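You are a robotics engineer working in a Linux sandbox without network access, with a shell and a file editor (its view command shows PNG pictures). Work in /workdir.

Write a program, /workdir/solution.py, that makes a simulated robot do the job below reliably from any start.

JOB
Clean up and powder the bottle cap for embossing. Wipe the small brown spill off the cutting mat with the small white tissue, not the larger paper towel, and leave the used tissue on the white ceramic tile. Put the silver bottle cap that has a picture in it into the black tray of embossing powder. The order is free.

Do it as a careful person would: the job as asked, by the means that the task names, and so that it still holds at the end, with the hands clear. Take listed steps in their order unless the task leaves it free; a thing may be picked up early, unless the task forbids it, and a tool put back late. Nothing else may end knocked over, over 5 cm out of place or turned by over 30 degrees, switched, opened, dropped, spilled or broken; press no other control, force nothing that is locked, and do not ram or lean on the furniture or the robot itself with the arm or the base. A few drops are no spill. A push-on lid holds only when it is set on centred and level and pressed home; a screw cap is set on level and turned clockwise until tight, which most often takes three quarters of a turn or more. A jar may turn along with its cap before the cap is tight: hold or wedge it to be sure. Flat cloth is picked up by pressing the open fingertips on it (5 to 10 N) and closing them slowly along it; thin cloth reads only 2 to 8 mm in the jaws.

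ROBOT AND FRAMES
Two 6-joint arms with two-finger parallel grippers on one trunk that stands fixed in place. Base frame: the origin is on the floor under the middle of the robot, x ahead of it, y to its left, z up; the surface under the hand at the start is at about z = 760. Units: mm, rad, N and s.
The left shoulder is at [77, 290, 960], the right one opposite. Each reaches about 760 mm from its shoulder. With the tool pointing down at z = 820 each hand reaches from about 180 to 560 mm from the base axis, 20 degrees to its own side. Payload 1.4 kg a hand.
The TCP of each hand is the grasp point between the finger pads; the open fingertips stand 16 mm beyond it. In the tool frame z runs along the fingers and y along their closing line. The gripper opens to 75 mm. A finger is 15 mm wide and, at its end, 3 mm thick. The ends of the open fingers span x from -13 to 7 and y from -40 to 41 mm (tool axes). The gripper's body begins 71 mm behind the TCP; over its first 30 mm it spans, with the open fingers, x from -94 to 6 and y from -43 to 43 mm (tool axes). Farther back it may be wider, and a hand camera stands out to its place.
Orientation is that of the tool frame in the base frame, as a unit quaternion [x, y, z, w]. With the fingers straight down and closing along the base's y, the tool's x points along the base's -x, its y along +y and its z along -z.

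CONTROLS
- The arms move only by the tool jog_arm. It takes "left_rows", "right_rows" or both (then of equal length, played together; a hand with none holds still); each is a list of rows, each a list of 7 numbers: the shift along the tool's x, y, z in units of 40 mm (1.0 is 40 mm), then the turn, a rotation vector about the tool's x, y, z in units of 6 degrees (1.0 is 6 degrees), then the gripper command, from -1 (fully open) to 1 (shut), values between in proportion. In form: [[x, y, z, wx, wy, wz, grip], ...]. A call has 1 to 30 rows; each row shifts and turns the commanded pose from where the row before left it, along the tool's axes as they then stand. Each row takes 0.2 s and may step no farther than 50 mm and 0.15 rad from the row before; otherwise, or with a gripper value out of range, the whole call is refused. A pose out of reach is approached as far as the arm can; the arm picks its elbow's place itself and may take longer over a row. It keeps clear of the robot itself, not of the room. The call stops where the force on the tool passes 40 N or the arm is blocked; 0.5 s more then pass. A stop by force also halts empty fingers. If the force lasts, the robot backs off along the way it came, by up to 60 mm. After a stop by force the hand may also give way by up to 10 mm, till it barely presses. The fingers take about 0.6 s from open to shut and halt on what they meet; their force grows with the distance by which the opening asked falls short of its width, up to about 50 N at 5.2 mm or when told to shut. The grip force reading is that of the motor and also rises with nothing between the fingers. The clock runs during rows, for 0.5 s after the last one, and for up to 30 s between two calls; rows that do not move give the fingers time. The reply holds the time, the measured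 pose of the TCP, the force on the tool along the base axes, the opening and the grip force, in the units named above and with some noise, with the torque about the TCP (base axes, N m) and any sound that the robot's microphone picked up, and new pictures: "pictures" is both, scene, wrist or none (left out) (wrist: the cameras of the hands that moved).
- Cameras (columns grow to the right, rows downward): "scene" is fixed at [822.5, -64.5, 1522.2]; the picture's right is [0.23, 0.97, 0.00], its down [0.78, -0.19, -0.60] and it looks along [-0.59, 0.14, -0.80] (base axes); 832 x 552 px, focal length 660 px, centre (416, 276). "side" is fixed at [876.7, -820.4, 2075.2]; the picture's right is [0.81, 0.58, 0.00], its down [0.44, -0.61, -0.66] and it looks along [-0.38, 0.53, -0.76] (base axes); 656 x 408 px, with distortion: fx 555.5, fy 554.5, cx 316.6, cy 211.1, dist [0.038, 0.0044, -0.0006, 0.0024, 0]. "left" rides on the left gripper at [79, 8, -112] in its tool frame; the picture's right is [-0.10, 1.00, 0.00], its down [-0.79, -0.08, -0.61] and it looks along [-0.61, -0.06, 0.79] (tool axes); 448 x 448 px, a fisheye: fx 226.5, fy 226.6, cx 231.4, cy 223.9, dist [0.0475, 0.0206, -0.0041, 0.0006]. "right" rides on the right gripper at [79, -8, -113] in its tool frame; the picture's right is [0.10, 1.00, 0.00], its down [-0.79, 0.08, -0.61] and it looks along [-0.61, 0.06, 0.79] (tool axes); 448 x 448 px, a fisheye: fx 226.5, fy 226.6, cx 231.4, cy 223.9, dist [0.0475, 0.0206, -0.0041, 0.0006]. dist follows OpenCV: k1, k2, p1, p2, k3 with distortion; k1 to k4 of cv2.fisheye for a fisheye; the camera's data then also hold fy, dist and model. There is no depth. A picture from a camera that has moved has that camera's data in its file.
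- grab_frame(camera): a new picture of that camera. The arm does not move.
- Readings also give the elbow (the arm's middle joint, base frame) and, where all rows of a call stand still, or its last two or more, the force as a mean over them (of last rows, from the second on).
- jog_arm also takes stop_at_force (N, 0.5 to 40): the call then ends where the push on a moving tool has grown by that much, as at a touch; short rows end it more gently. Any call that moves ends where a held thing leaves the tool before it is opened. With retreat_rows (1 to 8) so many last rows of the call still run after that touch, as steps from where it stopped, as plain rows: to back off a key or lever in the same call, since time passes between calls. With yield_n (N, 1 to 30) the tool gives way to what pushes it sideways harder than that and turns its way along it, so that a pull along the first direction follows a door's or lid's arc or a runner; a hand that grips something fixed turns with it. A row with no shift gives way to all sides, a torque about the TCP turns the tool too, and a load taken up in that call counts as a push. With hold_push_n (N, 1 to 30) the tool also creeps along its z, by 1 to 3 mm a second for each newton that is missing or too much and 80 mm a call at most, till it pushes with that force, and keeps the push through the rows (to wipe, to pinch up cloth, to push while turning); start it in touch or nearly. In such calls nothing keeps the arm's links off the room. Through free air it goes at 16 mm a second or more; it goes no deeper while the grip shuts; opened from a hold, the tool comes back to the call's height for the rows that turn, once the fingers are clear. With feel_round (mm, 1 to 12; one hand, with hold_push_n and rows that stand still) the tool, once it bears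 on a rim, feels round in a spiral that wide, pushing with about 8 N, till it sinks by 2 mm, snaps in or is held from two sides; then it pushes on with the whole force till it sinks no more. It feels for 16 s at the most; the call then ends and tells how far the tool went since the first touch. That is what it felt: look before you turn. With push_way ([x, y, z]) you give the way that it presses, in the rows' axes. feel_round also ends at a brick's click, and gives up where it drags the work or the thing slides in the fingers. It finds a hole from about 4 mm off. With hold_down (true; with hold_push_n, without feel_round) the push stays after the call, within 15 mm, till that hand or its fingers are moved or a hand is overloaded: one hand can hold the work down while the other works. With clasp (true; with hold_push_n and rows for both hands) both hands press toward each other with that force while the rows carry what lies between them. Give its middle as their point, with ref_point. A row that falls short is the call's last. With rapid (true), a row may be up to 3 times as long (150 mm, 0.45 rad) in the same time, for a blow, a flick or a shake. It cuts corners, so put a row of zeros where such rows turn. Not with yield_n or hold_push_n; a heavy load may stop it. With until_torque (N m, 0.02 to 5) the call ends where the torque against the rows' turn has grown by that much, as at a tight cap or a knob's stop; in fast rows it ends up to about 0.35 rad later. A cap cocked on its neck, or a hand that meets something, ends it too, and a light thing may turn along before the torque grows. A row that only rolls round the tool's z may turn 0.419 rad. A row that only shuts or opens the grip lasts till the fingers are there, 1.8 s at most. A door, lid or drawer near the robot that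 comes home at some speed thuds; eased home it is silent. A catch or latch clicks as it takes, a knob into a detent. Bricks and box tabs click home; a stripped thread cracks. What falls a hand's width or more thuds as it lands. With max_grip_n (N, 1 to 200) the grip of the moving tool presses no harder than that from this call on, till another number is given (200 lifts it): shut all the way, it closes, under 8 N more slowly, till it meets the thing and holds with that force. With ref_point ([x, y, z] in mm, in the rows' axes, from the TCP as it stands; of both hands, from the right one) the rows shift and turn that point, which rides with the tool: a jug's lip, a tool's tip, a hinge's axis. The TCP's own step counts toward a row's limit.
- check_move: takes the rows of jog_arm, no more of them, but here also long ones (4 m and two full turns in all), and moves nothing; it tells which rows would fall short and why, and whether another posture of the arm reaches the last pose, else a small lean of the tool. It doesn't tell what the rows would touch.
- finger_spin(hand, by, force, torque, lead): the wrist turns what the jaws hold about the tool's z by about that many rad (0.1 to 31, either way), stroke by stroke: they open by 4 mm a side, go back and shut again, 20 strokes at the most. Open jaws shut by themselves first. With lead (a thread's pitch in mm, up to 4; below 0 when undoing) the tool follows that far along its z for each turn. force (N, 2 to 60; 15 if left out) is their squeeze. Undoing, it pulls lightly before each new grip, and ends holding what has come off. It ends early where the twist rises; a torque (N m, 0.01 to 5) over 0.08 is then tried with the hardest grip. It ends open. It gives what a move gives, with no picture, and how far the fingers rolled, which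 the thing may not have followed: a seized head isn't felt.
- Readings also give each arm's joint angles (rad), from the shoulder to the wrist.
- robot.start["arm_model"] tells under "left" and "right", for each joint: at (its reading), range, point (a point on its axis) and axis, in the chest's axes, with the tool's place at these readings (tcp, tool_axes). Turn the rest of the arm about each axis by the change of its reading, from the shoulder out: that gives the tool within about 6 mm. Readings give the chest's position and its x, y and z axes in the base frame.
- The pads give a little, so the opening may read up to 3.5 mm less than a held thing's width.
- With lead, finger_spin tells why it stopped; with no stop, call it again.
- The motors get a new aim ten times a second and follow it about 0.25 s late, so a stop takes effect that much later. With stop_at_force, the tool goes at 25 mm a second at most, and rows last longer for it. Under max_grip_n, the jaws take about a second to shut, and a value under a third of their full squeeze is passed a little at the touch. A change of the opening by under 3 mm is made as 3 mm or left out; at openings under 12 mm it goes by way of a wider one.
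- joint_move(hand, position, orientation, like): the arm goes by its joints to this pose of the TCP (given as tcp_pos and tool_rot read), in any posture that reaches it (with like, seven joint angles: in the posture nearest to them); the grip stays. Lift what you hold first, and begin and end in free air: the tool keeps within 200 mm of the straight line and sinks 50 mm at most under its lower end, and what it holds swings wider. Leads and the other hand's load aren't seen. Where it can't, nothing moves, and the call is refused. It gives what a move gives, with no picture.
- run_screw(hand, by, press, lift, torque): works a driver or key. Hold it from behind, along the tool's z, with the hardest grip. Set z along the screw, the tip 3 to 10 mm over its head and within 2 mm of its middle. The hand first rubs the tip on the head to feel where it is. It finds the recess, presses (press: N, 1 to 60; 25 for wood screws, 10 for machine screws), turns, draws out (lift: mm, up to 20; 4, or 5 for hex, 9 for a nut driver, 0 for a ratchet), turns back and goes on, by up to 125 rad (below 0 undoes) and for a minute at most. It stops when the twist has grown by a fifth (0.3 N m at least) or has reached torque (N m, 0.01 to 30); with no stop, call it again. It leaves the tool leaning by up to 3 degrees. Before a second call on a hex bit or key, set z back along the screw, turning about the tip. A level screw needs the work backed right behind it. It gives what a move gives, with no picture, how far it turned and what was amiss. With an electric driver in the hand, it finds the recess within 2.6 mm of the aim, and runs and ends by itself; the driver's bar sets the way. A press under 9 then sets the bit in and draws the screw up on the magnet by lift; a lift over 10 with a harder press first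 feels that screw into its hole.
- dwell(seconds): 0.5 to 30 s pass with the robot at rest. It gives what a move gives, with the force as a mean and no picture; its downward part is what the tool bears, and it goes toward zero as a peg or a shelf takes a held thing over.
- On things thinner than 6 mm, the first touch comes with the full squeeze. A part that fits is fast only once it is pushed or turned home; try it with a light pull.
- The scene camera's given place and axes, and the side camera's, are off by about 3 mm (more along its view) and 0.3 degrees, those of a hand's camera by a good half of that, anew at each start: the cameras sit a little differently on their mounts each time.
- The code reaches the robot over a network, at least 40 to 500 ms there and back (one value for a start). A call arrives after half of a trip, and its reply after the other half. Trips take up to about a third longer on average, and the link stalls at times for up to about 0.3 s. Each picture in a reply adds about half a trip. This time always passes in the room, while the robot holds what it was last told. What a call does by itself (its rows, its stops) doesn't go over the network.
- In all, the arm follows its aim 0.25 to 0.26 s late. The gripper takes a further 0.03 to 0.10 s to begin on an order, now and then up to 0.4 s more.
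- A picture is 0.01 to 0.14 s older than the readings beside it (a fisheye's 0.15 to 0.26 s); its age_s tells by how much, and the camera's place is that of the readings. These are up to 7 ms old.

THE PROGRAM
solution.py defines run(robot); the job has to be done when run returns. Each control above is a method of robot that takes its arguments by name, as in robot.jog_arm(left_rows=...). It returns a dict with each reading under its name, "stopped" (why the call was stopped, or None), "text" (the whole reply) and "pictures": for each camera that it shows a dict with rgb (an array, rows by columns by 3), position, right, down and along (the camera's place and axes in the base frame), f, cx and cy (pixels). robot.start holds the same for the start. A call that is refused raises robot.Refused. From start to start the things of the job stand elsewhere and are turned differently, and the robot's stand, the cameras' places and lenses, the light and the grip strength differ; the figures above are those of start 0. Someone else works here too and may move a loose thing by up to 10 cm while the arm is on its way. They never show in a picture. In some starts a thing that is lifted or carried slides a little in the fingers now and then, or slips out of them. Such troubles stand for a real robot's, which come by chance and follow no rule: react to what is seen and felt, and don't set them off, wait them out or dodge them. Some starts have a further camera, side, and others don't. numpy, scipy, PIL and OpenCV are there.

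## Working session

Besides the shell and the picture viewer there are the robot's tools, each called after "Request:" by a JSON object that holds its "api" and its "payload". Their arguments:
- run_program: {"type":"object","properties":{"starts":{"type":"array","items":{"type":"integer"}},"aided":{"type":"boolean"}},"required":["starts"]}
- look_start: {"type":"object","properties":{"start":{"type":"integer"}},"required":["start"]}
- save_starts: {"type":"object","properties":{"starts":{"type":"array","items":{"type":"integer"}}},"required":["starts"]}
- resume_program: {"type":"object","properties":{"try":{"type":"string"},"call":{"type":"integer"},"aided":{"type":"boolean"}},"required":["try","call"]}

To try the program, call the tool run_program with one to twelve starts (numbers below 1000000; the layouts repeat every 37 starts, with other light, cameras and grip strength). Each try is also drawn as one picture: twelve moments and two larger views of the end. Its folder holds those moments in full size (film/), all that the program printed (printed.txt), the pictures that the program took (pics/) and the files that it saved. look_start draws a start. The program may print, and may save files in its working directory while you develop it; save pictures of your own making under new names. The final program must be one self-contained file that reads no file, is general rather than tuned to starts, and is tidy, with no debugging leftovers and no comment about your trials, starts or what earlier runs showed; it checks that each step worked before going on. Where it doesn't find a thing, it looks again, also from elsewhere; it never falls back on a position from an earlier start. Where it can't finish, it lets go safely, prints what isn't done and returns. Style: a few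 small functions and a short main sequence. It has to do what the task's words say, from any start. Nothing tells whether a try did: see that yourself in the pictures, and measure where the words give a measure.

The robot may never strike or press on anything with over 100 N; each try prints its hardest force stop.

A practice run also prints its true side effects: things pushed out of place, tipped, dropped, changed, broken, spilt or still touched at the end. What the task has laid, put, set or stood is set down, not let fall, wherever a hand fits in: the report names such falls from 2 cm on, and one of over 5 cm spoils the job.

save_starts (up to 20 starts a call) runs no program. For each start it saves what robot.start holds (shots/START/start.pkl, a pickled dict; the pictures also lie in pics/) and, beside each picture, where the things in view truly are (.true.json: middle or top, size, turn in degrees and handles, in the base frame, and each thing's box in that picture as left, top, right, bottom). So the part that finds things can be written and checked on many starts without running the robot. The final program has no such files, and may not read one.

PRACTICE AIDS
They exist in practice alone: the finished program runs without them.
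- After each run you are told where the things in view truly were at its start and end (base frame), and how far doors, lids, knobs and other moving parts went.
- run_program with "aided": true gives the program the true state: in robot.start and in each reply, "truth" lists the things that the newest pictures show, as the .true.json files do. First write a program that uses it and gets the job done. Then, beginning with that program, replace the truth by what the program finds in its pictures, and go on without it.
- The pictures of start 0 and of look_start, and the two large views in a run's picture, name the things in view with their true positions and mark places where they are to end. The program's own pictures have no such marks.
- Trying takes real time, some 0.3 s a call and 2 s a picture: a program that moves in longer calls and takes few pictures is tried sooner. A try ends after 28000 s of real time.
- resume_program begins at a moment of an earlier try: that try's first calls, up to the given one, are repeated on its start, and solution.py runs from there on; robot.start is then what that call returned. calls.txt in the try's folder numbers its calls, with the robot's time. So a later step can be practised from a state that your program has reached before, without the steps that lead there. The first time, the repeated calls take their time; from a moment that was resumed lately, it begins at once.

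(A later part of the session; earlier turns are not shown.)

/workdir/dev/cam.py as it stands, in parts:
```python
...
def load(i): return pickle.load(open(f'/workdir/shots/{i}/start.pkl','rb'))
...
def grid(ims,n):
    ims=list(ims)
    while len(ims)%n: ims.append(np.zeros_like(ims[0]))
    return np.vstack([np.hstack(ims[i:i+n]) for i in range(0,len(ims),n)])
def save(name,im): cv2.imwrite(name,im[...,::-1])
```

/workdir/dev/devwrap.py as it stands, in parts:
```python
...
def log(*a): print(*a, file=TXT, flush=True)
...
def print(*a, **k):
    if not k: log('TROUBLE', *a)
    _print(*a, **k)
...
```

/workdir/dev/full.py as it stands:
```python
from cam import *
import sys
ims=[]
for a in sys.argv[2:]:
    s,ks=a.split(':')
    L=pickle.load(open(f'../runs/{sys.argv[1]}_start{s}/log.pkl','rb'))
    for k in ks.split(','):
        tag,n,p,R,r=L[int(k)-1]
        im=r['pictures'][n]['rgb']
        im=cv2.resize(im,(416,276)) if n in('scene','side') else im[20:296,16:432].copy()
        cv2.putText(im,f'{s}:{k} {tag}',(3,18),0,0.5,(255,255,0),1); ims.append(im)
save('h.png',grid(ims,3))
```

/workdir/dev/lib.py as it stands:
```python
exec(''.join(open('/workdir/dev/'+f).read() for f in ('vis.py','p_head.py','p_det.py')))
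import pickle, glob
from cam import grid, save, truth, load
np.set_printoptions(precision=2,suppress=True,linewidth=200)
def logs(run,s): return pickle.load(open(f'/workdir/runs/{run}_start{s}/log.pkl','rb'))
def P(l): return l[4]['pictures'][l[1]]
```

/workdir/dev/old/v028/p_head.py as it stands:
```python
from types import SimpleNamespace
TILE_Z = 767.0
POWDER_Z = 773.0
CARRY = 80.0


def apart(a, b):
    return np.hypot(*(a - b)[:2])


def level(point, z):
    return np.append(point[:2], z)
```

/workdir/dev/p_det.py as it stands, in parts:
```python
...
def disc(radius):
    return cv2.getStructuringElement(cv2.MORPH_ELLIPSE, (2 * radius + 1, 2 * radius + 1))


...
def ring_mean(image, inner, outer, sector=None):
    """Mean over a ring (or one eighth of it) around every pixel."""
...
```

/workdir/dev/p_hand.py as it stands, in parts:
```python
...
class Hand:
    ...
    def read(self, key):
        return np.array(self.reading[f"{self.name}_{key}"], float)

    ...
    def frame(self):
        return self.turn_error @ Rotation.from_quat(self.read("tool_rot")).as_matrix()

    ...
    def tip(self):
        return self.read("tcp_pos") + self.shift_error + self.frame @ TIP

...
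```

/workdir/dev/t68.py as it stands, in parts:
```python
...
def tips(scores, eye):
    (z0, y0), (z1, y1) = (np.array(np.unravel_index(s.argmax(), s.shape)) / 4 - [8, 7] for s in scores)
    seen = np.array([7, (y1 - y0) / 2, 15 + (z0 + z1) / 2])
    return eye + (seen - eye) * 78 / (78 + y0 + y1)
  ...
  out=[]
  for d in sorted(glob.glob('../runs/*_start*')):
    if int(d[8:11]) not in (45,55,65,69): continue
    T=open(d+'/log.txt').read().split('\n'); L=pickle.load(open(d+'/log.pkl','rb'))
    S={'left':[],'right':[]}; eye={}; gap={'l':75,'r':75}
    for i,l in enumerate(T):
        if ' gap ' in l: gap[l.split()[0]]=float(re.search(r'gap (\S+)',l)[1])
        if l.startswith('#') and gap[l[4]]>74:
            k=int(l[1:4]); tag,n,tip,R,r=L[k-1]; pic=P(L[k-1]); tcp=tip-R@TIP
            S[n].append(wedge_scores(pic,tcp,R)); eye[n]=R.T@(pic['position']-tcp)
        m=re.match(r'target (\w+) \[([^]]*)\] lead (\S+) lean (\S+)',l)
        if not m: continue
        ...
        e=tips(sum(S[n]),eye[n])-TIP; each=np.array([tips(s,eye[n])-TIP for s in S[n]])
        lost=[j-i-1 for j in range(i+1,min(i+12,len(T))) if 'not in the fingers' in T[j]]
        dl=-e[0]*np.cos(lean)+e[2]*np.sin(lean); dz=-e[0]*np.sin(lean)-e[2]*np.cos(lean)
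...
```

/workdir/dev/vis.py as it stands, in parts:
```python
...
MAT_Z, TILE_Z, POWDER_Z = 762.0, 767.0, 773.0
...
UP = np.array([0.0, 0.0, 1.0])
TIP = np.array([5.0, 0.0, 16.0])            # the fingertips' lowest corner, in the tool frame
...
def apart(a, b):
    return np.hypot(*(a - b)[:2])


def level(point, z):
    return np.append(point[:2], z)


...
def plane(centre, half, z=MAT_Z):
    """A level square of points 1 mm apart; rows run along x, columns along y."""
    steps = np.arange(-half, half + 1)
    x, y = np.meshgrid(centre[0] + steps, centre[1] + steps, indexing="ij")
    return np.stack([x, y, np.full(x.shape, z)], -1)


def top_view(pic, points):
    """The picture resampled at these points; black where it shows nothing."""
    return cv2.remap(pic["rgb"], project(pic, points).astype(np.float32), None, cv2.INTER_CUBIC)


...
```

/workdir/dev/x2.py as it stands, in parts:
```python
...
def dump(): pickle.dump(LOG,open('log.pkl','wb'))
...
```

```bash
cd /workdir/dev; cat > t69.py <<'E'
from lib import *
import re,json,sys,os
def wedge_scores(pic, tcp, frame, hp, lo=-4):
    z, y = np.mgrid[lo:28:0.25, 24:54:0.25]
    wedge = np.float32((33.2 + 0.31 * z < y) & (y < 43 - 0.19 * z) & (z < 15))
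    views = [-np.log(top_view(pic, tcp + np.stack([0 * y + 7, sign * y, z], -1) @ frame.T).mean(-1,dtype=np.float32) + 8) for sign in (-1, 1)]
    f=(lambda g: cv2.GaussianBlur(g,(0,0),2)-cv2.GaussianBlur(g,(0,0),hp)) if hp else (lambda g:g)
    return np.array([cv2.matchTemplate(f(view), f(wedge)[32:-32, 28:-28], cv2.TM_CCOEFF_NORMED) for view in views])
from t68 import tips
if not os.path.exists('t69d.pkl'):
  D=[]
  for d in sorted(glob.glob('../runs/*_start*')):
    if int(d[8:11]) not in (45,55,65,69): continue
    T=open(d+'/log.txt').read().split('\n'); L=pickle.load(open(d+'/log.pkl','rb'))
    S={'left':[],'right':[]}; gap={'l':75,'r':75}; G=[]
    for i,l in enumerate(T):
        if ' gap ' in l: gap[l.split()[0]]=float(re.search(r'gap (\S+)',l)[1])
        if l.startswith('#') and gap[l[4]]>74:
            k=int(l[1:4]); tag,n,tip,R,r=L[k-1]; pic=P(L[k-1]); tcp=tip-R@TIP
            if not S[n]:
                j=json.load(open(f'{d}/pics/000_{n}.json')); S[n].append(({**pic,'rgb':cv2.imread(f'{d}/pics/000_{n}.png')[...,::-1].copy()},tcp,R))
            S[n].append((pic,tcp,R))
        m=re.match(r'target (\w+) \[([^]]*)\] lead (\S+) lean (\S+)',l)
        if not m: continue
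        n={'l':'left','r':'right'}[T[i-1].split()[0]]
        z=float(re.findall(r'\[([^]]*)\]',T[i-1])[0].split()[2])
        lost=[j-i-1 for j in range(i+1,min(i+12,len(T))) if 'not in the fingers' in T[j]]
        G.append((n,m[1],float(m[3]),float(m[4]),z,lost))
    D.append((d[8:].replace('_start',':'),S,G))
  pickle.dump(D,open('t69d.pkl','wb'))
D=pickle.load(open('t69d.pkl','rb'))
for hp in (0,4,6,10):
  for mode in ('max','pow'):
    out=[]
    for name,S,G in D:
        C={}
        for n in S:
            if not S[n]: continue
            sc=np.array([wedge_scores(*a,hp) for a in S[n]]); pic,tcp,R=S[n][0]
            tot=sc.max(0) if mode=='max' else (np.maximum(sc,0)**6).sum(0)
            C[n]=tips(tot,R.T@(pic['position']-tcp))-TIP, sc.max((0,2,3)).min()
        for n,what,lead,lean,z,lost in G:
            if n not in C: continue
            e,q=C[n]; a=np.radians(lean)
            out.append((name,n,what,lean,lead+e[0]*np.cos(a)-e[2]*np.sin(a),z-e[0]*np.sin(a)-e[2]*np.cos(a),q,lost,e))
    s=''
    for n,what in (('right','tissue'),('right','cap'),('left','cap')):
        O=[o for o in out if o[1:3]==(n,what)]; q=np.array([o[6] for o in O]); z=np.array([o[5] for o in O]); g=q>np.percentile(q,40)
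        s+=' | %s %s z %.1f sd %.2f best60%% %.2f q %.2f..%.2f'%(n[0],what[:3],np.median(z),z.std(),z[g].std(),q.min(),np.median(q))
    print(hp,mode,s)
    pickle.dump(out,open(f't69_{hp}{mode}.pkl','wb'))
E
python t69.py
```

```text
0 max  | r tis z 763.2 sd 0.64 best60% 0.63 q 0.87..0.92 | r cap z 762.3 sd 0.96 best60% 0.51 q 0.90..0.93 | l cap z 762.3 sd 1.17 best60% 0.64 q 0.72..0.84
0 pow  | r tis z 763.1 sd 0.62 best60% 0.62 q 0.87..0.92 | r cap z 762.4 sd 0.91 best60% 0.49 q 0.90..0.93 | l cap z 762.3 sd 1.12 best60% 0.60 q 0.72..0.84
4 max  | r tis z 763.2 sd 0.63 best60% 0.59 q 0.75..0.84 | r cap z 762.4 sd 0.97 best60% 0.43 q 0.75..0.87 | l cap z 762.2 sd 1.17 best60% 0.85 q 0.42..0.75
4 pow  | r tis z 763.2 sd 0.65 best60% 0.62 q 0.75..0.84 | r cap z 762.4 sd 0.95 best60% 0.48 q 0.75..0.87 | l cap z 762.3 sd 1.19 best60% 0.83 q 0.42..0.75
6 max  | r tis z 763.2 sd 0.57 best60% 0.57 q 0.83..0.88 | r cap z 762.4 sd 0.98 best60% 0.45 q 0.84..0.91 | l cap z 762.3 sd 1.26 best60% 0.83 q 0.49..0.79
6 pow  | r tis z 763.2 sd 0.61 best60% 0.59 q 0.83..0.88 | r cap z 762.4 sd 0.92 best60% 0.48 q 0.84..0.91 | l cap z 762.2 sd 1.25 best60% 0.83 q 0.49..0.79
10 max  | r tis z 763.1 sd 0.56 best60% 0.60 q 0.89..0.93 | r cap z 762.3 sd 0.95 best60% 0.45 q 0.90..0.93 | l cap z 762.2 sd 1.50 best60% 0.85 q 0.64..0.83
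10 pow  | r tis z 763.1 sd 0.61 best60% 0.65 q 0.89..0.93 | r cap z 762.4 sd 0.91 best60% 0.44 q 0.90..0.93 | l cap z 762.3 sd 1.41 best60% 0.84 q 0.64..0.83
```

```bash
cd /workdir/dev; python - <<'E'
import pickle,numpy as np
out=pickle.load(open('t69_0max.pkl','rb'))
O=sorted([o for o in out if o[2]=='cap'],key=lambda o:o[4])
for lo,hi in ((0,25),(25,36),(36,60)):
    print(lo,hi,' '.join('%.1f%s'%(o[4],'(%s %s z%.0f)'%(o[0],o[7],o[5]) if o[7] else '') for o in O if lo<=o[3]<hi))
for n in('left','right'):
    E=np.array([o[8] for o in out if o[1]==n]); print(n,E.mean(0).round(2),E.std(0).round(2),np.abs(E).max(0).round(1))
T=[o for o in out if o[2]=='tissue']; print('tissue lead',np.mean([o[4] for o in T]),np.std([o[4] for o in T]))
E
```

```text
0 25 -5.5(065:126 [2] z763) -1.3 -1.1(045:21 [3] z765) -1.0(065:130 [2] z763) -0.9 -0.6 -0.3 0.3 0.3 0.6 1.0 1.1 1.6 1.9 1.9 2.3 3.2 4.2 4.7(069:209 [5] z762) 4.9 4.9 5.3 5.3 5.3 5.5 5.5 5.8(069:204 [3] z762) 5.8 6.2 6.3(055:114 [5] z763) 6.3(069:203 [5] z764) 6.4 7.7(069:211 [4] z762) 8.0(069:204 [3] z761) 8.1 8.2
25 36 -1.5(045:21 [3] z765) -0.2 0.0 0.5 1.2(065:131 [10] z762) 1.7 3.6 4.3 5.0(069:206 [2] z763) 6.0 6.3 6.3(069:210 [9] z763) 7.0 9.1(069:205 [3] z762)
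36 60 -0.2 0.9 2.0 2.1 2.8 3.5 3.8 4.0 4.6 4.7(069:201 [2] z762)
left [ 1.41 -0.4  -0.39] [2.16 1.31 2.25] [4.3 2.7 5.1]
right [ 1.23 -0.43  0.25] [1.76 1.1  1.99] [4.4 2.7 6.4]
tissue lead 1.2638081185019954 2.805859461530975
```

```bash
cd /workdir/runs; grep -v "swing" 069_start204/log.txt | sed -n '/^#38/,$p' | cut -c1-200 | head -60
```

```text
#38 l locate/views        look at [491.8 133.3 893.2] [-21.   20.4   0.7] match 0.00 0.00 err [0. 0. 0.] [0. 0. 0.]
    r views/travel        t=368 at [ 377.5 -154.1  892.8] [24.8 19.8 -0.3] off [-2.5 -4.1  0.8] F [-2.8 -1.5 -1. ] gap 3.8 14.6 
#39 r locate/views        look at [ 390.2 -155.7  892.8] [24.9 16.3  1.6] match 0.72 0.00 err [11.6 -4.  -0. ] [-2.3  3.2 -1.7]
    l views/travel        t=382 at [400.9 263.4 892.9] [-6.5 20.1  0.7] off [0.9 3.4 0.9] F [-3.2  0.1 -0.1] gap 74.9 0.0 
#40 l locate/views        look at [403.6 253.4 898.8] [-9.6 18.4  3.2] match 0.72 0.00 err [  3.  -10.8   5.9] [ 2.7  1.3 -3. ]
    r views/travel        t=402 at [566.   -7.1 898.5] [30.3 33.  -0.7] off [ 6.  -7.1  6.5] F [-5.6 -3.5  1.2] gap 3.5 14.6 
#41 r locate/views        look at [552.4  -4.4 897.9] [29.5 36.2 -2.2] match 0.89 0.00 err [-3.  -1.3 -1. ] [-2.  -0.2 -2.4]
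TROUBLE Trying again: the cap was not found
    l locate/travel       t=419 at [432.9  96.1 882.4] [-29.1  20.    0.7] off [0.2 4.9 0.4] F [-5.   3.2 -0.9] gap 74.9 0.0 
#42 l powder_ca/locate    look at [432.9  96.1 882.4] [-29.1  20.    0.7] match 0.72 0.00 err [  3.  -10.8   5.9] [ 2.7  1.3 -3. ]
tray [ 0.8 -7.2  0. ]
found tray [459.6  69.3 786. ]
red False
    r locate/travel       t=434 at [ 507.7 -116.7  888.2] [22.4 20.6 -0.3] off [ 2.7 -0.3  6.2] F [-8.2 -3.  -1.5] gap 3.5 13.5 
#44 r pick/locate         look at [ 509.  -117.9  889.4] [22.9 20.8 -1. ] match 0.87 0.00 err [-1.9 -2.3  0.2] [-2.5 -0.6 -1.9]
found cap [ 683.7 -212.9  764. ]
PLAN right -30 [ 683.7 -212.9  764. ]
    r approach/travel     t=449 at [ 685.8 -213.2  852.8] [-21.5  46.4   0.5] off [ 2.  -0.2 10.8] F [-13.4  -4.   -0.5] gap 45.4 0.1 
    r pick/approach       t=451 at [ 685.6 -212.9  826. ] [-22.   45.1   0. ] off [1.8 0.  4. ] F [-5.1 -1.2  1.6] gap 45.4 0.0 
#46 r pick/approach       look at [ 685.6 -212.9  826. ] [-22.   45.1   0. ] match 0.00 0.00 err [-1.9 -2.3  0.2] [-2.5 -0.6 -1.9]
TROUBLE Trying again: the cap is no longer where it was
    r park/rise           t=453 at [ 683.7 -213.4  834.3] [-22.   44.6  -0.4] off [-1.9 -0.4 -7.7] F [ 1.1  0.8 -0.5] gap 45.4 0.1 
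    l locate/travel       t=468 at [435.3  88.9 883.9] [-29.5  20.3   0.4] off [1.7 4.6 1.9] F [-7.   4.2 -2. ] gap 74.9 0.0 
#47 l powder_ca/locate    look at [435.3  88.9 883.9] [-29.5  20.3   0.4] match 0.72 0.00 err [  3.  -10.8   5.9] [ 2.7  1.3 -3. ]
tray [ 1.1 -1.1  0. ]
found tray [460.7  68.2 786. ]
red False
    r locate/travel       t=483 at [ 655.4 -217.2  891.9] [ 8.1 36.7 -0.4] off [ 1.4 -0.2  9.9] F [-14.   -2.3  -1.7] gap 45.4 0.0 
#49 r pick/locate         look at [ 655.4 -217.2  891.9] [ 8.1 36.7 -0.4] match 0.00 0.00 err [-1.9 -2.3  0.2] [-2.5 -0.6 -1.9]
found cap [ 684.7 -207.9  764. ]
PLAN right -15 [ 684.7 -207.9  764. ]
    r approach/travel     t=500 at [ 689.1 -205.1  853.5] [-6.3 43.4  0.5] off [ 4.3  2.9 11.5] F [-14.   -3.1  -1.5] gap 45.4 0.0 
    r approach/travel     t=500 at [ 687.9 -206.3  847. ] [-6.4 42.3  0.1] off [3.1 1.7 5. ] F [1.7 0.5 0.1] gap 45.4 0.1 
    r pick/approach       t=502 at [ 684.1 -209.2  822.5] [-6.7 41.  -0.2] off [-0.6 -1.3  0.5] F [-6.6 -0.6  0.7] gap 45.4 0.1 
#51 r pick/approach       look at [ 684.1 -209.2  822.5] [-6.7 41.  -0.2] match 0.00 0.00 err [-1.9 -2.3  0.2] [-2.5 -0.6 -1.9]
    r pick/approach       t=505 at [ 686.8 -208.7  794.3] [-6.7 41.3 -0.2] off [-1.9  1.2 -1.7] F [-5.5 -1.6  1.5] gap 45.4 0.1 
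#52 r pick/approach       look at [ 686.8 -208.7  794.3] [-6.7 41.3 -0.2] match 0.00 0.00 err [-1.9 -2.3  0.2] [-2.5 -0.6 -1.9]
    r pick/approach       t=507 at [ 696.6 -209.8  781.3] [-6.9 44.2  0.2] off [-0.4  2.1  1.3] F [-4.6  0.2  1.7] gap 45.4 0.1 
    r pick/approach       t=508 at [ 700.8 -210.8  773.7] [-6.9 45.   0.2] off [3.8 1.  5.7] F [-4.5  0.4  3.1] gap 45.4 0.1 
    r pick/approach       t=510 at [ 699.3 -211.9  768.7] [-6.9 44.4 -0.3] off [ 2.3 -0.1  0.7] F [6.6 1.7 0.7] gap 45.4 0.1 
    r approach/press      t=512 at [ 699.7 -211.5  765.8] [-7.  47.5  0.1] off - F [6.6 1.3 1.7] gap 45.4 0.1 
    r approach/press      t=513 at [ 699.5 -211.4  765.5] [-7.  48.5  0.3] off - F [6.5 0.4 2.6] gap 45.4 0.1 
target cap [ 697.7 -209.9  762. ] lead -1.9 lean 49 offset [-0.7 -1.9  0. ]
    r powder_ca/pick      t=518 at [ 698.3 -211.4  765.3] [-7.1 48.6  0.2] off - F [ 0.7 -0.5  1.9] gap 39.0 5.5 
    r powder_ca/pick      t=519 at [ 698.4 -211.6  765.3] [-7.1 48.6  0.2] off - F [3.5 0.3 3.4] gap 38.7 14.4 
    r powder_ca/pick      t=520 at [ 688.6 -213.4  766.3] [-7.4 45.8 -0.4] off - F [-1.1  0.7 -0.1] gap 38.7 12.9 
    r pick/rise           t=523 at [ 674.3 -215.7  816. ] [-7.5 40.8 -1.6] off [-14.3  -2.3 -26. ] F [ 3.   0.2 -2.9] gap 38.7 12.6 
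    r pick/rise           t=524 at [ 685.2 -213.   839.1] [-7.1 45.9 -0.1] off [-3.5  0.4 -2.9] F [ 8.3  1.6 -1.7] gap 38.7 12.5 
    r put/travel          t=528 at [547.8 -50.1 855.4] [64.4 27.2 -1.9] off [ 5.5 -2.2 13.4] F [-12.   -5.3  -3.1] gap 38.7 12.5 
    r put/travel          t=528 at [543.  -48.9 846.4] [65.1 26.3 -0.1] off [ 0.7 -1.   4.4] F [-6.4 -1.9 -1.3] gap 38.7 12.7 
#53 r powder_ca/put       look at [543.  -48.9 846.4] [65.1 26.3 -0.1] match 0.00 0.00 err [-1.9 -2.3  0.2] [-2.5 -0.6 -1.9]
tray [ 13.6 -10.3   0. ]
    r put/set_down        t=533 at [482.5  60.2 826.4] [41.2 23.3  0.1] off [ 8.3  2.3 11.4] F [-7.3 -7.8  0.5] gap 38.4 12.1 
    r put/set_down        t=534 at [479.3  60.8 820.6] [40.6 21.4  0.1] off [5.1 2.9 5.6] F [-1.1 -1.2  1.9] gap 38.4 12.1 
    r put/set_down        t=536 at [468.5  57.4 791.3] [41.  19.4  0.1] off [-5.8 -0.5 -3.7] F [-3.9 -2.8  2.4] gap 38.4 12.6 
    r put/set_down        t=537 at [470.   56.8 789.9] [40.7 20.   0.1] off [-4.2 -1.1  6.9] F [5.6 4.8 5.8] gap 38.4 12.1 
    r put/set_down        t=538 at [470.5  57.  789.4] [41.  20.1 -0. ] off [-3.7 -0.9  6.4] F [3.6 2.7 8.9] gap 38.4 11.8 
    r put/set_down        t=539 at [471.   56.7 789. ] [40.9 20.5 -0. ] off [-3.2 -1.2  6. ] F [2.1 1.7 8.1] gap 38.4 12.3 
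    r put/set_down        t=540 at [471.9  57.7 788.5] [40.9 20.7  0.2] off [-2.3 -0.2  5.5] F [-9.  -7.9  6.8] gap 38.4 12.4 
    r put/set_down        t=541 at [475.   61.1 788. ] [41.  21.5  0.3] off [ 0.7  3.2 13. ] F [-8.6 -6.8 10.6] gap 38.4 12.3 
```

```bash
cd /workdir/dev; python full.py 069 204:43,44,46,49,51,52
```

```text
(no output)
```

View /workdir/dev/h.png

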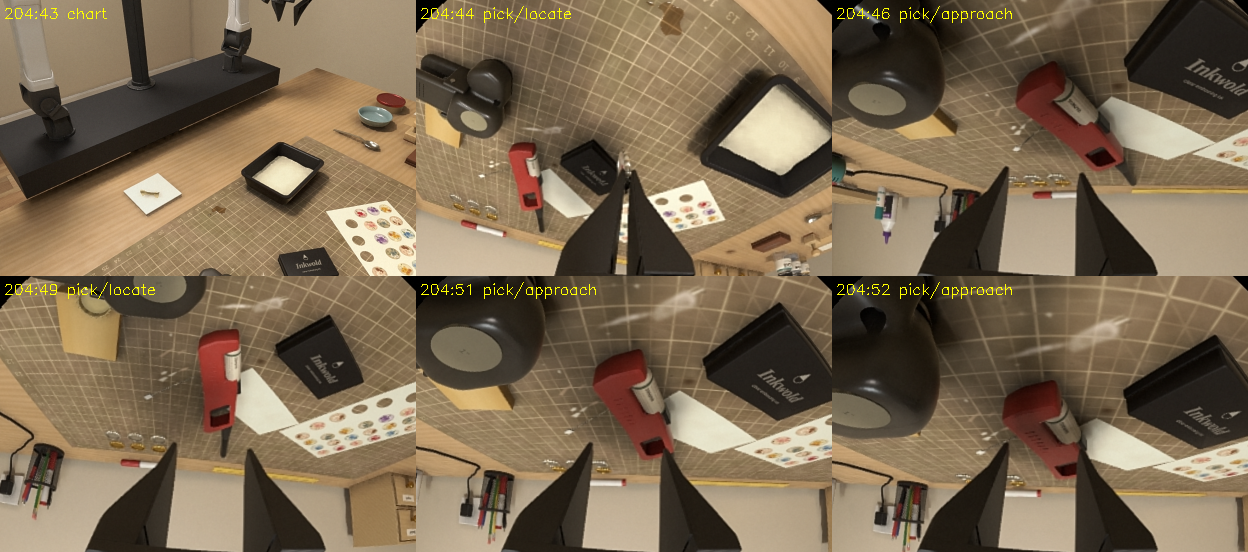

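```bash
cd /workdir/dev; cat > t70.py <<'E'
from lib import *
import re
def feats(pic,near,reach):
    points = plane(near, reach + 25, MAT_Z + 2)
    red, green, blue = cv2.split(np.log(top_view(pic, points).astype(np.float32) + 8))
    ground = np.array([ring_mean(blue, 19, 24, s) for s in range(8)])
    picture = ring_mean(red - green, 0, 8) - ring_mean(red - green, 12, 22)
    alone = ring_mean(red - green, 0, 8) - np.max([ring_mean(red - green, 13, 20, s) for s in range(8)],0)
    pale = np.sort([ring_mean(blue, 8, 13, s) for s in range(8)] - ground, 0)[1]
    return points,picture,alone,pale
TP=[];FP=[]
for d in sorted(glob.glob('../runs/*_start*')):
    if int(d[8:11]) not in (45,55,65,69): continue
    T=open(d+'/log.txt').read().split('\n'); L=pickle.load(open(d+'/log.pkl','rb'))
    name=d[8:].replace('_start',':')
    caps=[(i,np.array(re.search(r'\[([^]]*)\]',l)[1].split(),float)) for i,l in enumerate(T) if l.startswith('target cap')]
    for i,at in caps:
        if name=='069:204' and at[0]>650: continue
        js=[j for j in range(i-1,0,-1) if T[j].startswith('#') and 'pick' in T[j]][:3]
        for j in js:
            k=int(T[j][1:4]); pts,pi,al,pa=feats(P(L[k-1]),at,20)
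            m=np.linalg.norm(pts-at,axis=-1)<12
            fit=m&(((pi>0.15)&(pa>0.1))|((pi>0.28)&(pa>-0.2)))
            if fit.sum()>=10: TP.append((np.sort(al[fit])[-10],pi[fit].max(),name,k))
            else: print('none',name,k)
    # false ones: anywhere else in all pictures
    for k,l in enumerate(L):
        if l[0] not in ('pick/locate','locate/views','chart') or (l[0]=='chart' and k>3): continue
        pts,pi,al,pa=feats(P(l),np.array([520,0,762.]),300)
        far=np.all([np.linalg.norm(pts-at,axis=-1)>60 for _,at in caps if not(name=='069:204' and at[0]>650)],0)
        for kind,fit in (('n',far&(pi>0.15)&(pa>0.1)),('s',far&(pi>0.28)&(pa>-0.2))):
            if fit.sum()>=10: FP.append((np.sort(al[fit])[-10],kind,name,k+1,l[0],pts[fit][al[fit].argmax()][:2]))
pickle.dump((TP,FP),open('t70.pkl','wb'))
TP.sort(); print(len(TP),[(round(float(t[0]),2),round(float(t[1]),2),t[2],t[3]) for t in TP[:10]])
for kind in 'ns':
    F=sorted([f for f in FP if f[1]==kind],key=lambda f:-f[0]); print(kind,len(F),np.percentile([f[0] for f in F],[10,50,75,90]))
    for f in F[:14]: print('  %.2f'%f[0],*f[2:])
E
time python t70.py
```

```text
none 045:21 32
none 045:21 31
none 045:21 29
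none 045:21 39
none 045:21 38
none 045:21 36
none 069:210 33
none 069:210 32
none 069:210 30
168 [(0.22, 0.27, '069:201', 31), (0.26, 0.31, '045:36', 22), (0.3, 0.33, '069:208', 25), (0.32, 0.35, '069:205', 32), (0.33, 0.36, '065:134', 29), (0.33, 0.38, '065:127', 29), (0.34, 0.44, '069:206', 24), (0.34, 0.42, '069:206', 22), (0.34, 0.39, '069:201', 25), (0.35, 0.39, '069:201', 30)]
n 60 [-0.23 -0.02  0.45  0.55]
  0.57 055:117 35 pick/locate [577. -69.]
  0.56 055:117 53 pick/locate [577. -69.]
  0.56 055:117 65 pick/locate [577. -68.]
  0.55 055:117 47 pick/locate [577. -69.]
  0.55 055:117 29 pick/locate [577. -69.]
  0.55 055:117 59 pick/locate [577. -69.]
  0.55 055:117 77 pick/locate [577. -69.]
  0.55 055:117 23 pick/locate [577. -69.]
  0.55 055:117 71 pick/locate [577. -68.]
  0.55 055:117 41 pick/locate [577. -69.]
  0.51 055:117 1 chart [578. -72.]
  0.51 055:111 22 pick/locate [528.  22.]
  0.50 055:117 4 chart [578. -72.]
  0.50 055:117 2 chart [578. -72.]
s 270 [-0.03  0.02  0.19  0.32]
  0.57 055:117 35 pick/locate [577. -69.]
  0.56 055:117 53 pick/locate [577. -69.]
  0.56 055:117 65 pick/locate [577. -68.]
  0.55 055:117 47 pick/locate [577. -69.]
  0.55 055:117 29 pick/locate [577. -69.]
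  0.55 055:117 59 pick/locate [577. -69.]
  0.55 055:117 77 pick/locate [577. -69.]
  0.55 055:117 23 pick/locate [577. -69.]
  0.55 055:117 71 pick/locate [577. -68.]
  0.55 055:117 7 pick/locate [577. -69.]
  0.55 055:117 41 pick/locate [577. -69.]
  0.51 055:117 1 chart [578. -72.]
  0.51 055:111 22 pick/locate [528.  22.]
  0.51 055:117 4 chart [578. -72.]
real	4m27.073s
user	4m25.594s
sys	0m3.237s
```

```bash
cd /workdir/dev; python - <<'E'
import pickle,numpy as np
TP,FP=pickle.load(open('t70.pkl','rb'))
for kind in 'ns':
    F=sorted([f for f in FP if f[1]==kind and f[2] not in('055:117',)],key=lambda f:-f[0]); print(kind,len(F))
    seen=set()
    for f in F:
        key=(f[2],tuple(np.round(f[5]/25)))
        if key in seen or f[0]<0.08: continue
        seen.add(key); print('  %.2f'%f[0],*f[2:])
E
```

```text
n 47
  0.51 055:111 22 pick/locate [528.  22.]
  0.44 045:51 30 pick/locate [484.  -3.]
  0.35 055:114 27 pick/locate [506. 124.]
  0.19 069:210 3 chart [830. 219.]
  0.12 069:211 84 locate/views [689. 118.]
  0.12 069:211 62 locate/views [681. 128.]
s 256
  0.51 055:111 22 pick/locate [528.  22.]
  0.44 045:51 30 pick/locate [484.  -3.]
  0.43 069:204 49 pick/locate [651.  85.]
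  0.38 065:125 4 chart [ 716. -190.]
  0.35 055:114 27 pick/locate [506. 124.]
  0.33 069:210 3 chart [831. 216.]
  0.33 069:204 93 locate/views [649.  93.]
  0.32 065:125 33 pick/locate [702. 109.]
  0.30 069:209 38 locate/views [741. 184.]
  0.30 055:123 7 pick/locate [660. 156.]
  0.30 069:204 38 locate/views [640. 118.]
  0.29 065:124 26 pick/locate [660. 106.]
  0.28 069:209 68 locate/views [845. 124.]
  0.28 069:209 61 pick/locate [647. 150.]
  0.28 045:51 36 pick/locate [701. 102.]
  0.27 045:40 7 pick/locate [778. 207.]
  0.27 069:204 58 locate/views [741. 116.]
  0.27 069:207 32 pick/locate [657. 108.]
  0.26 065:154 7 pick/locate [775. 210.]
  0.26 065:133 28 pick/locate [662. 102.]
  0.26 069:204 73 locate/views [777. 105.]
  0.25 055:112 7 pick/locate [654. 207.]
  0.24 069:211 105 locate/views [700. 114.]
  0.23 045:2 7 pick/locate [655. 208.]
  0.22 069:210 8 pick/locate [712. 210.]
  0.21 069:211 84 locate/views [685. 120.]
  0.20 069:204 37 locate/views [844.  76.]
  0.19 055:114 7 pick/locate [651. 209.]
  0.18 055:116 4 chart [ 709. -218.]
  0.16 055:116 31 pick/locate [658. 107.]
  0.14 055:114 21 pick/locate [830. 184.]
  0.13 045:36 2 chart [ 786. -201.]
  0.12 045:36 1 chart [ 788. -203.]
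  0.11 069:204 84 locate/views [ 845. -311.]
  0.10 055:120 7 pick/locate [ 827. -167.]
  0.09 069:203 22 pick/locate [ 670. -120.]
  0.09 055:116 24 pick/locate [ 779. -171.]
  0.09 069:204 90 locate/views [564. 123.]
  0.08 055:121 7 pick/locate [ 830. -166.]
```

```bash
cd /workdir/runs; grep -v "swing" 069_start207/log.txt | sed -n '/^target cap/,$p' | cut -c1-170 | grep -v "approach" | head -48; grep -v "swing" 069_start210/log.txt | sed -n '/^PLAN/,/^red/p' | cut -c1-170 | grep -v "rub" | head -70
```

```text
target cap [545. -70. 762.] lead 3.3 lean 20 offset [0. 0. 0.]
    r powder_ca/pick      t=222 at [543.4 -70.2 764.8] [25.5 21.1  0.2] off - F [3.1 1.1 6.7] gap 32.3 7.0 
    r powder_ca/pick      t=223 at [543.2 -69.8 764.7] [25.5 21.1  0.2] off - F [-1.5 -1.6  6.4] gap 31.9 16.0 
    r powder_ca/pick      t=225 at [536.5 -72.7 766.2] [25.5 19.4  0.2] off - F [ 0.3  0.  -0.6] gap 31.9 15.5 
    r pick/rise           t=227 at [532.9 -75.4 832.7] [25.5 17.9  0.2] off [-3.6 -2.7 -9.3] F [ 1.1 -0.6 -2.1] gap 31.9 16.1 
    r put/travel          t=229 at [589.2 -28.1 858.3] [64.3 41.3 -0.9] off [ 2.2  3.8 16.3] F [-14.4  -5.    0.2] gap 31.9 16.3 
    r put/travel          t=230 at [588.1 -30.6 847. ] [64.7 40.  -0.2] off [1.1 1.3 5. ] F [-13.2  -3.8  -0.7] gap 31.9 16.1 
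#26 r powder_ca/put       look at [588.1 -30.6 847. ] [64.7 40.  -0.2] match 0.77 0.00 err [ 1.3 -1.   0. ] [-0.4  2.  -2.7]
tray [ 28.5 -12.    0. ]
    r put/travel          t=233 at [528.6  80.5 842.2] [39.7 34.9  0.2] off [ 0.4 -2.9  0.2] F [-9.1 -7.6 -0.4] gap 31.9 16.2 
#27 r powder_ca/put       look at [528.6  80.5 842.2] [39.7 34.9  0.2] match 0.77 0.00 err [ 1.3 -1.   0. ] [-0.4  2.  -2.7]
tray None
    r put/travel          t=235 at [527.5  81.5 875.7] [39.1 35.6  0.1] off [ -0.7  -1.8 -16.3] F [ 2.1  1.5 -2.4] gap 31.9 15.9 
    r put/travel          t=236 at [530.2  83.7 892.4] [38.9 37.6  0. ] off [2.1 0.3 0.4] F [8.  7.7 0.8] gap 31.9 16.1 
#28 r powder_ca/put       look at [530.2  83.7 892.4] [38.9 37.6  0. ] match 0.77 0.00 err [ 1.3 -1.   0. ] [-0.4  2.  -2.7]
tray None
    r put/travel          t=238 at [529.   85.3 858.4] [39.3 36.6 -0.1] off [ 0.9  1.9 16.4] F [1.4 1.7 1.4] gap 31.9 16.6 
    r put/travel          t=239 at [527.4  82.1 840.6] [39.4 34.  -0. ] off [-0.7 -1.3 -1.4] F [-4.5 -3.8  0.5] gap 31.9 16.2 
#29 r powder_ca/put       look at [527.4  82.1 840.6] [39.4 34.  -0. ] match 0.77 0.00 err [ 1.3 -1.   0. ] [-0.4  2.  -2.7]
tray None
TROUBLE Trying again: the tray is no longer where it was
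    r persist/travel      t=242 at [541.2 -68.2 831.1] [25.7 18.9  0.1] off [ -3.8   1.8 -10.9] F [-6.1 -2.7 -1.8] gap 31.9 16.3 
    r persist/set_down    t=244 at [549.5 -67.9 815.9] [25.4 20.9 -0.4] off [ 4.5  2.1 11.9] F [ 7.9  4.2 -0.3] gap 31.9 16.0 
    r persist/set_down    t=245 at [546.9 -69.2 809.7] [25.6 20.5  0.1] off [1.9 0.8 5.7] F [5.4 4.2 0.9] gap 31.9 16.3 
    r persist/set_down    t=246 at [545.2 -69.5 785.3] [25.3 19.9  0.1] off [0.2 0.5 1.3] F [0.2 0.9 1.8] gap 31.9 16.3 
    r persist/set_down    t=248 at [546.5 -69.2 774.8] [25.1 20.3  0.1] off [1.5 0.8 2.8] F [0.2 0.4 1.2] gap 31.9 16.7 
    r persist/set_down    t=249 at [543.9 -69.7 764.8] [25.2 20.   0. ] off [-1.1  0.3  0.8] F [-1.  -0.8  4.9] gap 31.9 15.5 
    r persist/set_down    t=252 at [545.8 -72.6 765.3] [25.1 20.  -0.5] off - F [-4.3 -2.   2.6] gap 48.5 0.1 
    r persist/set_down    t=253 at [539.1 -73.5 783.9] [25.5 18.1  0.2] off [ -5.9  -3.5 -23.1] F [ 3.1  2.1 -1.4] gap 48.5 0.1 
    r persist/set_down    t=255 at [545.4 -70.1 804.2] [25.4 20.3  0. ] off [ 0.4 -0.1 -2.8] F [ 5.2  3.2 -1.1] gap 48.5 0.1 
    r park/rise           t=256 at [543.6 -72.3 839.6] [25.3 19.9  0. ] off [-1.8 -2.2 -2.4] F [ 4.2  1.8 -1.9] gap 48.5 0.1 
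    l locate/travel       t=271 at [505.4  98.7 885.4] [-24.6  20.5   1. ] off [4.5 2.7 3.4] F [-10.1   5.   -2.2] gap 75.0 0.1 
#30 l powder_ca/locate    look at [505.4  98.7 885.4] [-24.6  20.5   1. ] match -1.00 -1.00 err [0. 0. 0.] [0. 0. 0.]
tray [-27.1  12.    0. ]
found tray [501.   95.4 786. ]
red False
    r locate/travel       t=286 at [521.3 -84.6 886.6] [24.9 21.1 -0.8] off [ 3.4 -1.7  4.6] F [-11.2  -4.2  -2.6] gap 48.5 0.1 
#32 r pick/locate         look at [521.5 -84.4 886.6] [24.9 20.9 -0.7] match 0.80 0.00 err [ 1.6 -0.8  0. ] [-0.3  2.3 -2.7]
found cap [545. -69. 764.]
PLAN right -15 [545. -69. 764.]
target cap [545. -69. 762.] lead 2.7 lean 21 offset [0. 0. 0.]
    r powder_ca/pick      t=316 at [543.3 -68.7 764.4] [10.3 21.5  0.2] off - F [0.7 1.  7.9] gap 31.5 5.8 
    r powder_ca/pick      t=317 at [543.4 -68.8 764.5] [10.3 21.6  0.2] off - F [2.3 1.6 7. ] gap 31.4 15.9 
    r powder_ca/pick      t=319 at [539.7 -70.8 766. ] [10.3 20.5 -0. ] off - F [-0.7  0.4  0.1] gap 31.4 15.7 
    r pick/rise           t=321 at [533.7 -73.2 829.3] [10.5 18.4 -0.5] off [ -6.   -2.4 -12.7] F [-2.3 -1.9 -3.1] gap 31.4 16.1 
    r put/travel          t=324 at [589.4 -30.2 858.8] [63.6 41.3 -1. ] off [ 1.1  2.  16.8] F [-9.4 -2.6 -0.9] gap 31.4 15.9 
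    r put/travel          t=325 at [589.3 -32.  847.7] [64.6 40.3  0. ] off [0.9 0.2 5.7] F [-8.9 -2.5 -0.5] gap 31.4 15.9 
#36 r powder_ca/put       look at [589.3 -32.  847.7] [64.6 40.3  0. ] match 0.75 0.00 err [1.  1.1 0.2] [-0.2  2.1 -2.3]
PLAN right 0 [619.  -34.9 763. ]
    r approach/travel     t=82 at [623.1 -35.8 849.9] [25.3 38.6 -0.6] off [ 4.1 -0.9  7.9] F [-9.6 -4.4  0.2] gap 23.0 0.0 
    r pick/approach       t=84 at [619.3 -35.4 823.8] [25.4 37.   0. ] off [ 0.3 -0.5  1.8] F [-0.8 -0.8  2.3] gap 23.0 0.0 
#10 r pick/approach       look at [619.3 -35.3 822.9] [25.5 36.9 -0.1] match 0.83 0.00 err [ 1.5 -0.3  1.6] [-1.2  0.2  0.1]
    r pick/approach       t=86 at [619.3 -34.4 797.8] [25.6 37.  -0.1] off [0.  0.  1.8] F [ 1.3 -0.3  2.3] gap 23.0 0.1 
#11 r pick/approach       look at [619.3 -35.  798.1] [25.6 37.  -0.1] match 0.83 0.00 err [ 1.4 -0.9  1.9] [-1.2  0.1  0.1]
    r pick/approach       t=89 at [618.8 -34.  781.8] [25.5 36.8  0. ] off [-0.3  0.7  1.8] F [-0.9 -0.9  2.3] gap 23.0 0.1 
    r pick/approach       t=90 at [619.4 -34.1 768.2] [25.5 36.8  0. ] off [0.3 0.6 0.2] F [-6.5 -2.6  2.1] gap 23.0 0.0 
    r approach/press      t=92 at [623.  -32.9 767.5] [25.6 40.4  0. ] off - F [3.4 0.9 6.2] gap 23.0 0.1 
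target tissue [619.4 -34.6 762. ] lead -4.0 lean 40 offset [0. 0. 0.]
    r clean_up/pick       t=96 at [623.7 -32.  767.5] [25.7 40.9  0.3] off - F [-4.2 -1.5  4.8] gap 1.4 41.0 
    r clean_up/pick       t=97 at [616.4 -35.6 769.3] [25.6 38.5  0.2] off - F [-0.6  0.7 -0.9] gap 1.4 41.5 
    r pick/rise           t=100 at [607.6 -39.1 824.6] [25.5 35.1  0.2] off [ -8.9  -3.5 -17.4] F [ 0.2 -1.4 -2.1] gap 1.4 41.4 
    r pick/rise           t=101 at [613.9 -36.6 841.7] [25.7 38.6  0.3] off [-2.5 -1.  -0.3] F [ 1.3  0.4 -0.7] gap 1.4 41.7 
    r measure/travel      t=103 at [534.9   1.7 856.6] [32.1 26.2 -0.1] off [4.6 0.1 9.6] F [-6.3 -3.2  0.3] gap 1.4 41.2 
#12 r wipe/measure        look at [536.6   1.5 857.5] [32.2 26.1 -0.1] match 0.87 0.00 err [ 3.1 -1.   2.7] [-1.2  0.2  0.3]
RES 12 674 1.33
    r travel/rise         t=156 at [507.6 -45.  833.8] [32.5 19.   0.9] off [ -5.6 -12.1  -8.2] F [ 1.6  0.7 -2.1] gap 1.5 41.5 
    r travel/rise         t=157 at [513.9 -37.6 841.7] [33.2 21.5  2.2] off [ 0.7 -4.7 -0.3] F [-2.   0.  -0.3] gap 1.5 41.2 
    r measure/travel      t=159 at [533.    4.  859.1] [32.9 26.1  0.4] off [ 2.7  2.4 12.1] F [-4.3 -3.8 -0.1] gap 1.5 41.4 
    r measure/travel      t=160 at [530.8   1.5 852.6] [32.6 24.8 -0.1] off [ 0.5 -0.1  5.6] F [-6.9 -5.  -1. ] gap 1.5 41.5 
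#15 r wipe/measure        look at [530.2   2.3 852. ] [32.7 24.8  0.1] match 0.86 0.00 err [ 3.1 -1.3  3.4] [-1.2  0.2  0.3]
RES 15 185 0.42
    r put/travel          t=165 at [347.9 -94.3 837.1] [35.3 18.6 -0. ] off [-0.6 -0.3 -4.9] F [3.3 1.6 0.4] gap 1.5 41.1 
#16 r clean_up/put        look at [347.9 -94.3 837.1] [35.3 18.6 -0. ] match 0.86 0.00 err [ 3.1 -1.3  3.4] [-1.2  0.2  0.3]
    r put/set_down        t=167 at [354.5 -93.9 823.7] [34.9 21.4 -0.1] off [1.5 2.1 5.7] F [-2.9 -1.5  2.5] gap 1.5 41.4 
    r put/set_down        t=169 at [352.6 -95.5 798.5] [34.8 20.  -0. ] off [-0.4  0.5  0.5] F [-0.1  2.1  2.7] gap 1.5 41.2 
    r put/set_down        t=170 at [353.7 -96.8 784.5] [34.7 19.8 -0. ] off [ 0.7 -0.8 -1.5] F [0.7 0.4 2.1] gap 1.5 41.3 
    r put/set_down        t=171 at [354.2 -96.4 778.4] [34.7 19.8 -0. ] off [ 1.2 -0.4  0.4] F [-0.8  0.   1.9] gap 1.5 41.2 
    r put/set_down        t=179 at [352.3 -97.9 775.6] [35.1 19.8 -0.2] off - F [-1.5 -1.1  0.9] gap 39.9 0.1 
    r put/set_down        t=181 at [350.2 -98.4 805.1] [35.1 18.9 -0.1] off [-2.8 -2.4 -6.9] F [-0.9 -0.6 -2.9] gap 39.9 0.1 
#17 r clean_up/shed       look at [350.2 -98.4 805.1] [35.1 18.9 -0.1] match 0.86 0.00 err [ 3.1 -1.3  3.4] [-1.2  0.2  0.3]
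cream 22
    r travel/rise         t=183 at [349.7 -98.4 843.5] [35.1 19.1 -0. ] off [-0.5  0.   1.5] F [ 0.6 -0.8 -2.3] gap 39.9 0.0 
    r locate/travel       t=185 at [ 331.1 -111.7  886.3] [34.9 20.6  0. ] off [2.7 1.4 4.3] F [ 5.7  2.3 -0.3] gap 39.9 0.0 
#18 r clean_up/locate     look at [ 331.1 -111.7  886.3] [34.9 20.6  0. ] match 0.86 0.00 err [ 3.1 -1.3  3.4] [-1.2  0.2  0.3]
found tile [353. -97. 767.]
cream 32
tray [ 54.6 161.4  24. ]
    l locate/travel       t=201 at [517.5 170.1 887.9] [-15.9  20.8   0.4] off [1.7 0.5 5.9] F [-7.9  1.9 -2.1] gap 75.0 0.1 
#20 l powder_ca/locate    look at [517.5 170.1 887.9] [-15.9  20.8   0.4] match -1.00 -1.00 err [0. 0. 0.] [0. 0. 0.]
tray [-0.5 -7.5  0. ]
found tray [544.1 153.9 786. ]
red False
PLAN left 0 [588.  18. 764.]
    l approach/travel     t=243 at [590.7  22.  847.7] [-27.8  34.1   0.8] off [2.7 4.  5.7] F [-11.9   7.2  -0.2] gap 46.2 0.1 
    l pick/approach       t=245 at [586.7  18.8 821.3] [-28.5  32.    0. ] off [-1.3  0.8 -0.7] F [-1.8  2.6  1.5] gap 46.2 0.0 
#25 l pick/approach       look at [588.1  19.4 819.1] [-28.7  32.1   0.2] match 0.80 0.00 err [ 8.6 15.7 -5.7] [-0.4  3.6  1. ]
    l pick/approach       t=247 at [587.   16.1 795.9] [-28.2  31.7  -0.2] off [-1.  -1.9 -0.1] F [-2.5  3.1  1.5] gap 46.2 0.2 
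#26 l pick/approach       look at [587.   16.3 795.9] [-28.1  31.7  -0.2] match 0.79 0.00 err [ 8.6 15.8 -5.7] [-0.3  3.6  1.1]
    l pick/approach       t=249 at [589.4  14.8 782.3] [-28.   32.9  -0.1] off [ 2.1 -2.5  2.3] F [ 2.  -1.6  2.6] gap 46.2 0.0 
    l pick/approach       t=251 at [587.5  16.3 768.1] [-28.4  32.4  -0. ] off [ 0.2 -1.1  0.1] F [ 6.7 -3.7  1.1] gap 46.2 0.1 
    l approach/press      t=253 at [585.7  16.9 764.5] [-28.2  34.    0. ] off - F [ 4.  -2.4  5.3] gap 46.2 0.0 
    l approach/press      t=254 at [585.6  17.  764.4] [-28.1  34.6   0.1] off - F [ 3.9 -2.2  5. ] gap 46.2 0.2 
target cap [588.  17. 762.] lead 2.2 lean 35 offset [0. 0. 0.]
    l powder_ca/pick      t=258 at [586.5  16.8 764.4] [-28.2  35.1   0.1] off - F [-2.   2.3  5.9] gap 31.6 4.1 
    l powder_ca/pick      t=260 at [586.9  16.8 764.3] [-28.2  35.1   0.1] off - F [-3.4  2.9  4.1] gap 31.2 15.1 
    l powder_ca/pick      t=262 at [580.3  20.  766.3] [-28.3  32.8   0.2] off - F [ 3.  -1.7 -0.5] gap 31.2 15.1 
    l pick/rise           t=264 at [574.4  24.8 826.2] [-28.3  30.6   0.2] off [ -6.    4.8 -15.8] F [-5.8  4.3 -2.4] gap 31.2 14.8 
    l pick/rise           t=266 at [579.4  21.  840.7] [-28.3  33.   -0. ] off [-0.9  1.  -1.3] F [11.4 -7.3 -0.9] gap 31.2 14.6 
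    l put/travel          t=268 at [491.6  33.2 844.1] [ 5.5 20.1 -0.5] off [ 1.8 -0.4  2.1] F [ 8.4 -6.5 -1. ] gap 31.2 14.1 
#27 l powder_ca/put       look at [491.6  33.2 844.1] [ 5.5 20.1 -0.5] match 0.79 0.00 err [ 8.6 15.8 -5.7] [-0.3  3.6  1.1]
tray [-4.1  4.5  0. ]
    l put/set_down        t=272 at [498.7  60.5 837.4] [ 0.2 20.2  0.1] off [-41.3 -97.9  22.4] F [-3.4  3.2 -1.1] gap 0.0 18.5 stopped in row 5 (left hand): the held thi
TROUBLE Trying again: the cap is not in the fingers
    l locate/travel       t=274 at [512.  165.1 876.5] [-16.3  19.4   0.1] off [ 0.7 -1.7 -5.5] F [ 7.4 -3.4 -0.4] gap 0.0 19.7 
#28 l powder_ca/locate    look at [512.  165.1 876.5] [-16.3  19.4   0.1] match 0.79 0.00 err [ 8.6 15.8 -5.7] [-0.3  3.6  1.1]
tray [-2. 14.  0.]
found tray [538.  172.4 786. ]
red False
```

```bash
cd /workdir/dev; python full.py 069 207:26,27,28,29 210:17,18; grep "^tray\|PLAN\|TROUBLE" ../runs/069_start207/log.txt | tr '\n' ';'
```

```text
PLAN right 0 [ 564.9 -136.2  763. ];tray [25. 84. 24.];tray [-15.4  11.4   0. ];PLAN right 0 [544. -71. 764.];tray [ 28.5 -12.    0. ];tray None;tray None;tray None;TROUBLE Trying again: the tray is no longer where it was;tray [-27.1  12.    0. ];PLAN right -15 [545. -69. 764.];tray [26.  -8.5  0. ];tray None;tray None;tray None;TROUBLE Trying again: the tray is no longer where it was;tray [-25.5   8.6   0. ];PLAN right 15 [545. -70. 764.];tray [ 26. -14.   0.];tray [-22.2  -0.9   0. ];tray [-6.3 13.2  0. ];
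```

View /workdir/dev/h.png

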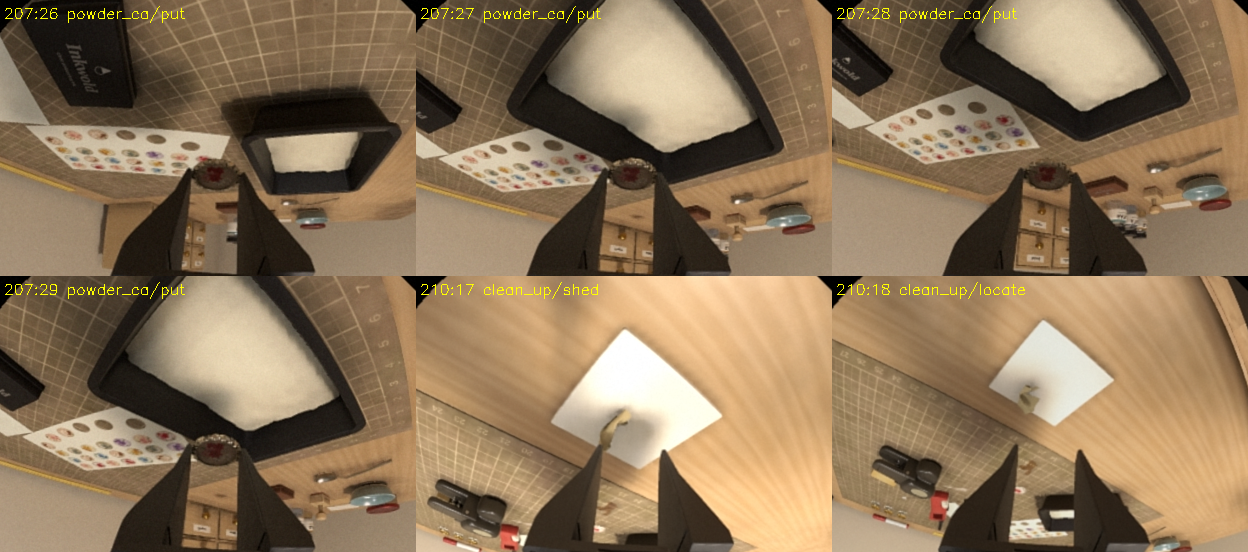

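```bash
cd /workdir/dev; cat > t71.py <<'E'
from lib import *
import re
def cream(pic, at):
    points = plane(at, 44, TILE_Z)
    red, _, blue = cv2.split(cv2.GaussianBlur(np.log(top_view(pic, points) + 4.0), (0, 0), 1.2))
    cream = cv2.morphologyEx(red - blue, cv2.MORPH_TOPHAT, disc(20), borderType=cv2.BORDER_REPLICATE) > 0.13
    cream &= np.linalg.norm((points - at)[..., :2], axis=-1) < 42
    return points,cream
out=[]
for d in sorted(glob.glob('../runs/*_start*')):
    if int(d[8:11]) not in (55,65,69): continue
    T=open(d+'/log.txt').read().split('\n'); L=pickle.load(open(d+'/log.pkl','rb'))
    name=d[8:].replace('_start',':')
    for i,l in enumerate(T):
        if l.startswith('#') and 'shed' in l:
            k=int(l[1:4]); tag,n,tip,R,_=L[k-1]; pic=P(L[k-1])
            g=[np.array(x.split(),float) for x in re.findall(r'\[([^]]*)\]',T[i-1])]; at=level(g[0]-g[2],TILE_Z)
            pts,c=cream(pic,at); f=np.cross(R[:,1],UP); dd=(pts[c]-at)
            im=top_view(pic,plane(at,60,TILE_Z)).copy()
            if c.sum()>80: st=(apart(dd.mean(0),np.zeros(3)),np.percentile(dd@f,95),np.percentile(np.linalg.norm(dd,axis=1),95))
            else: st=(99,99,99)
            cv2.putText(im,'%s'%name[4:],(0,10),0,0.35,(255,0,0),1); cv2.putText(im,'%.0f %.0f %.0f h%.0f'%(*st,tip[2]-TILE_Z),(0,118),0,0.35,(0,0,255),1)
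            out.append((st,im))
out.sort(key=lambda o:o[0][2])
save('h.png',grid([o[1] for o in out],10)); print(len(out))
E
python t71.py
```

```text
48
```

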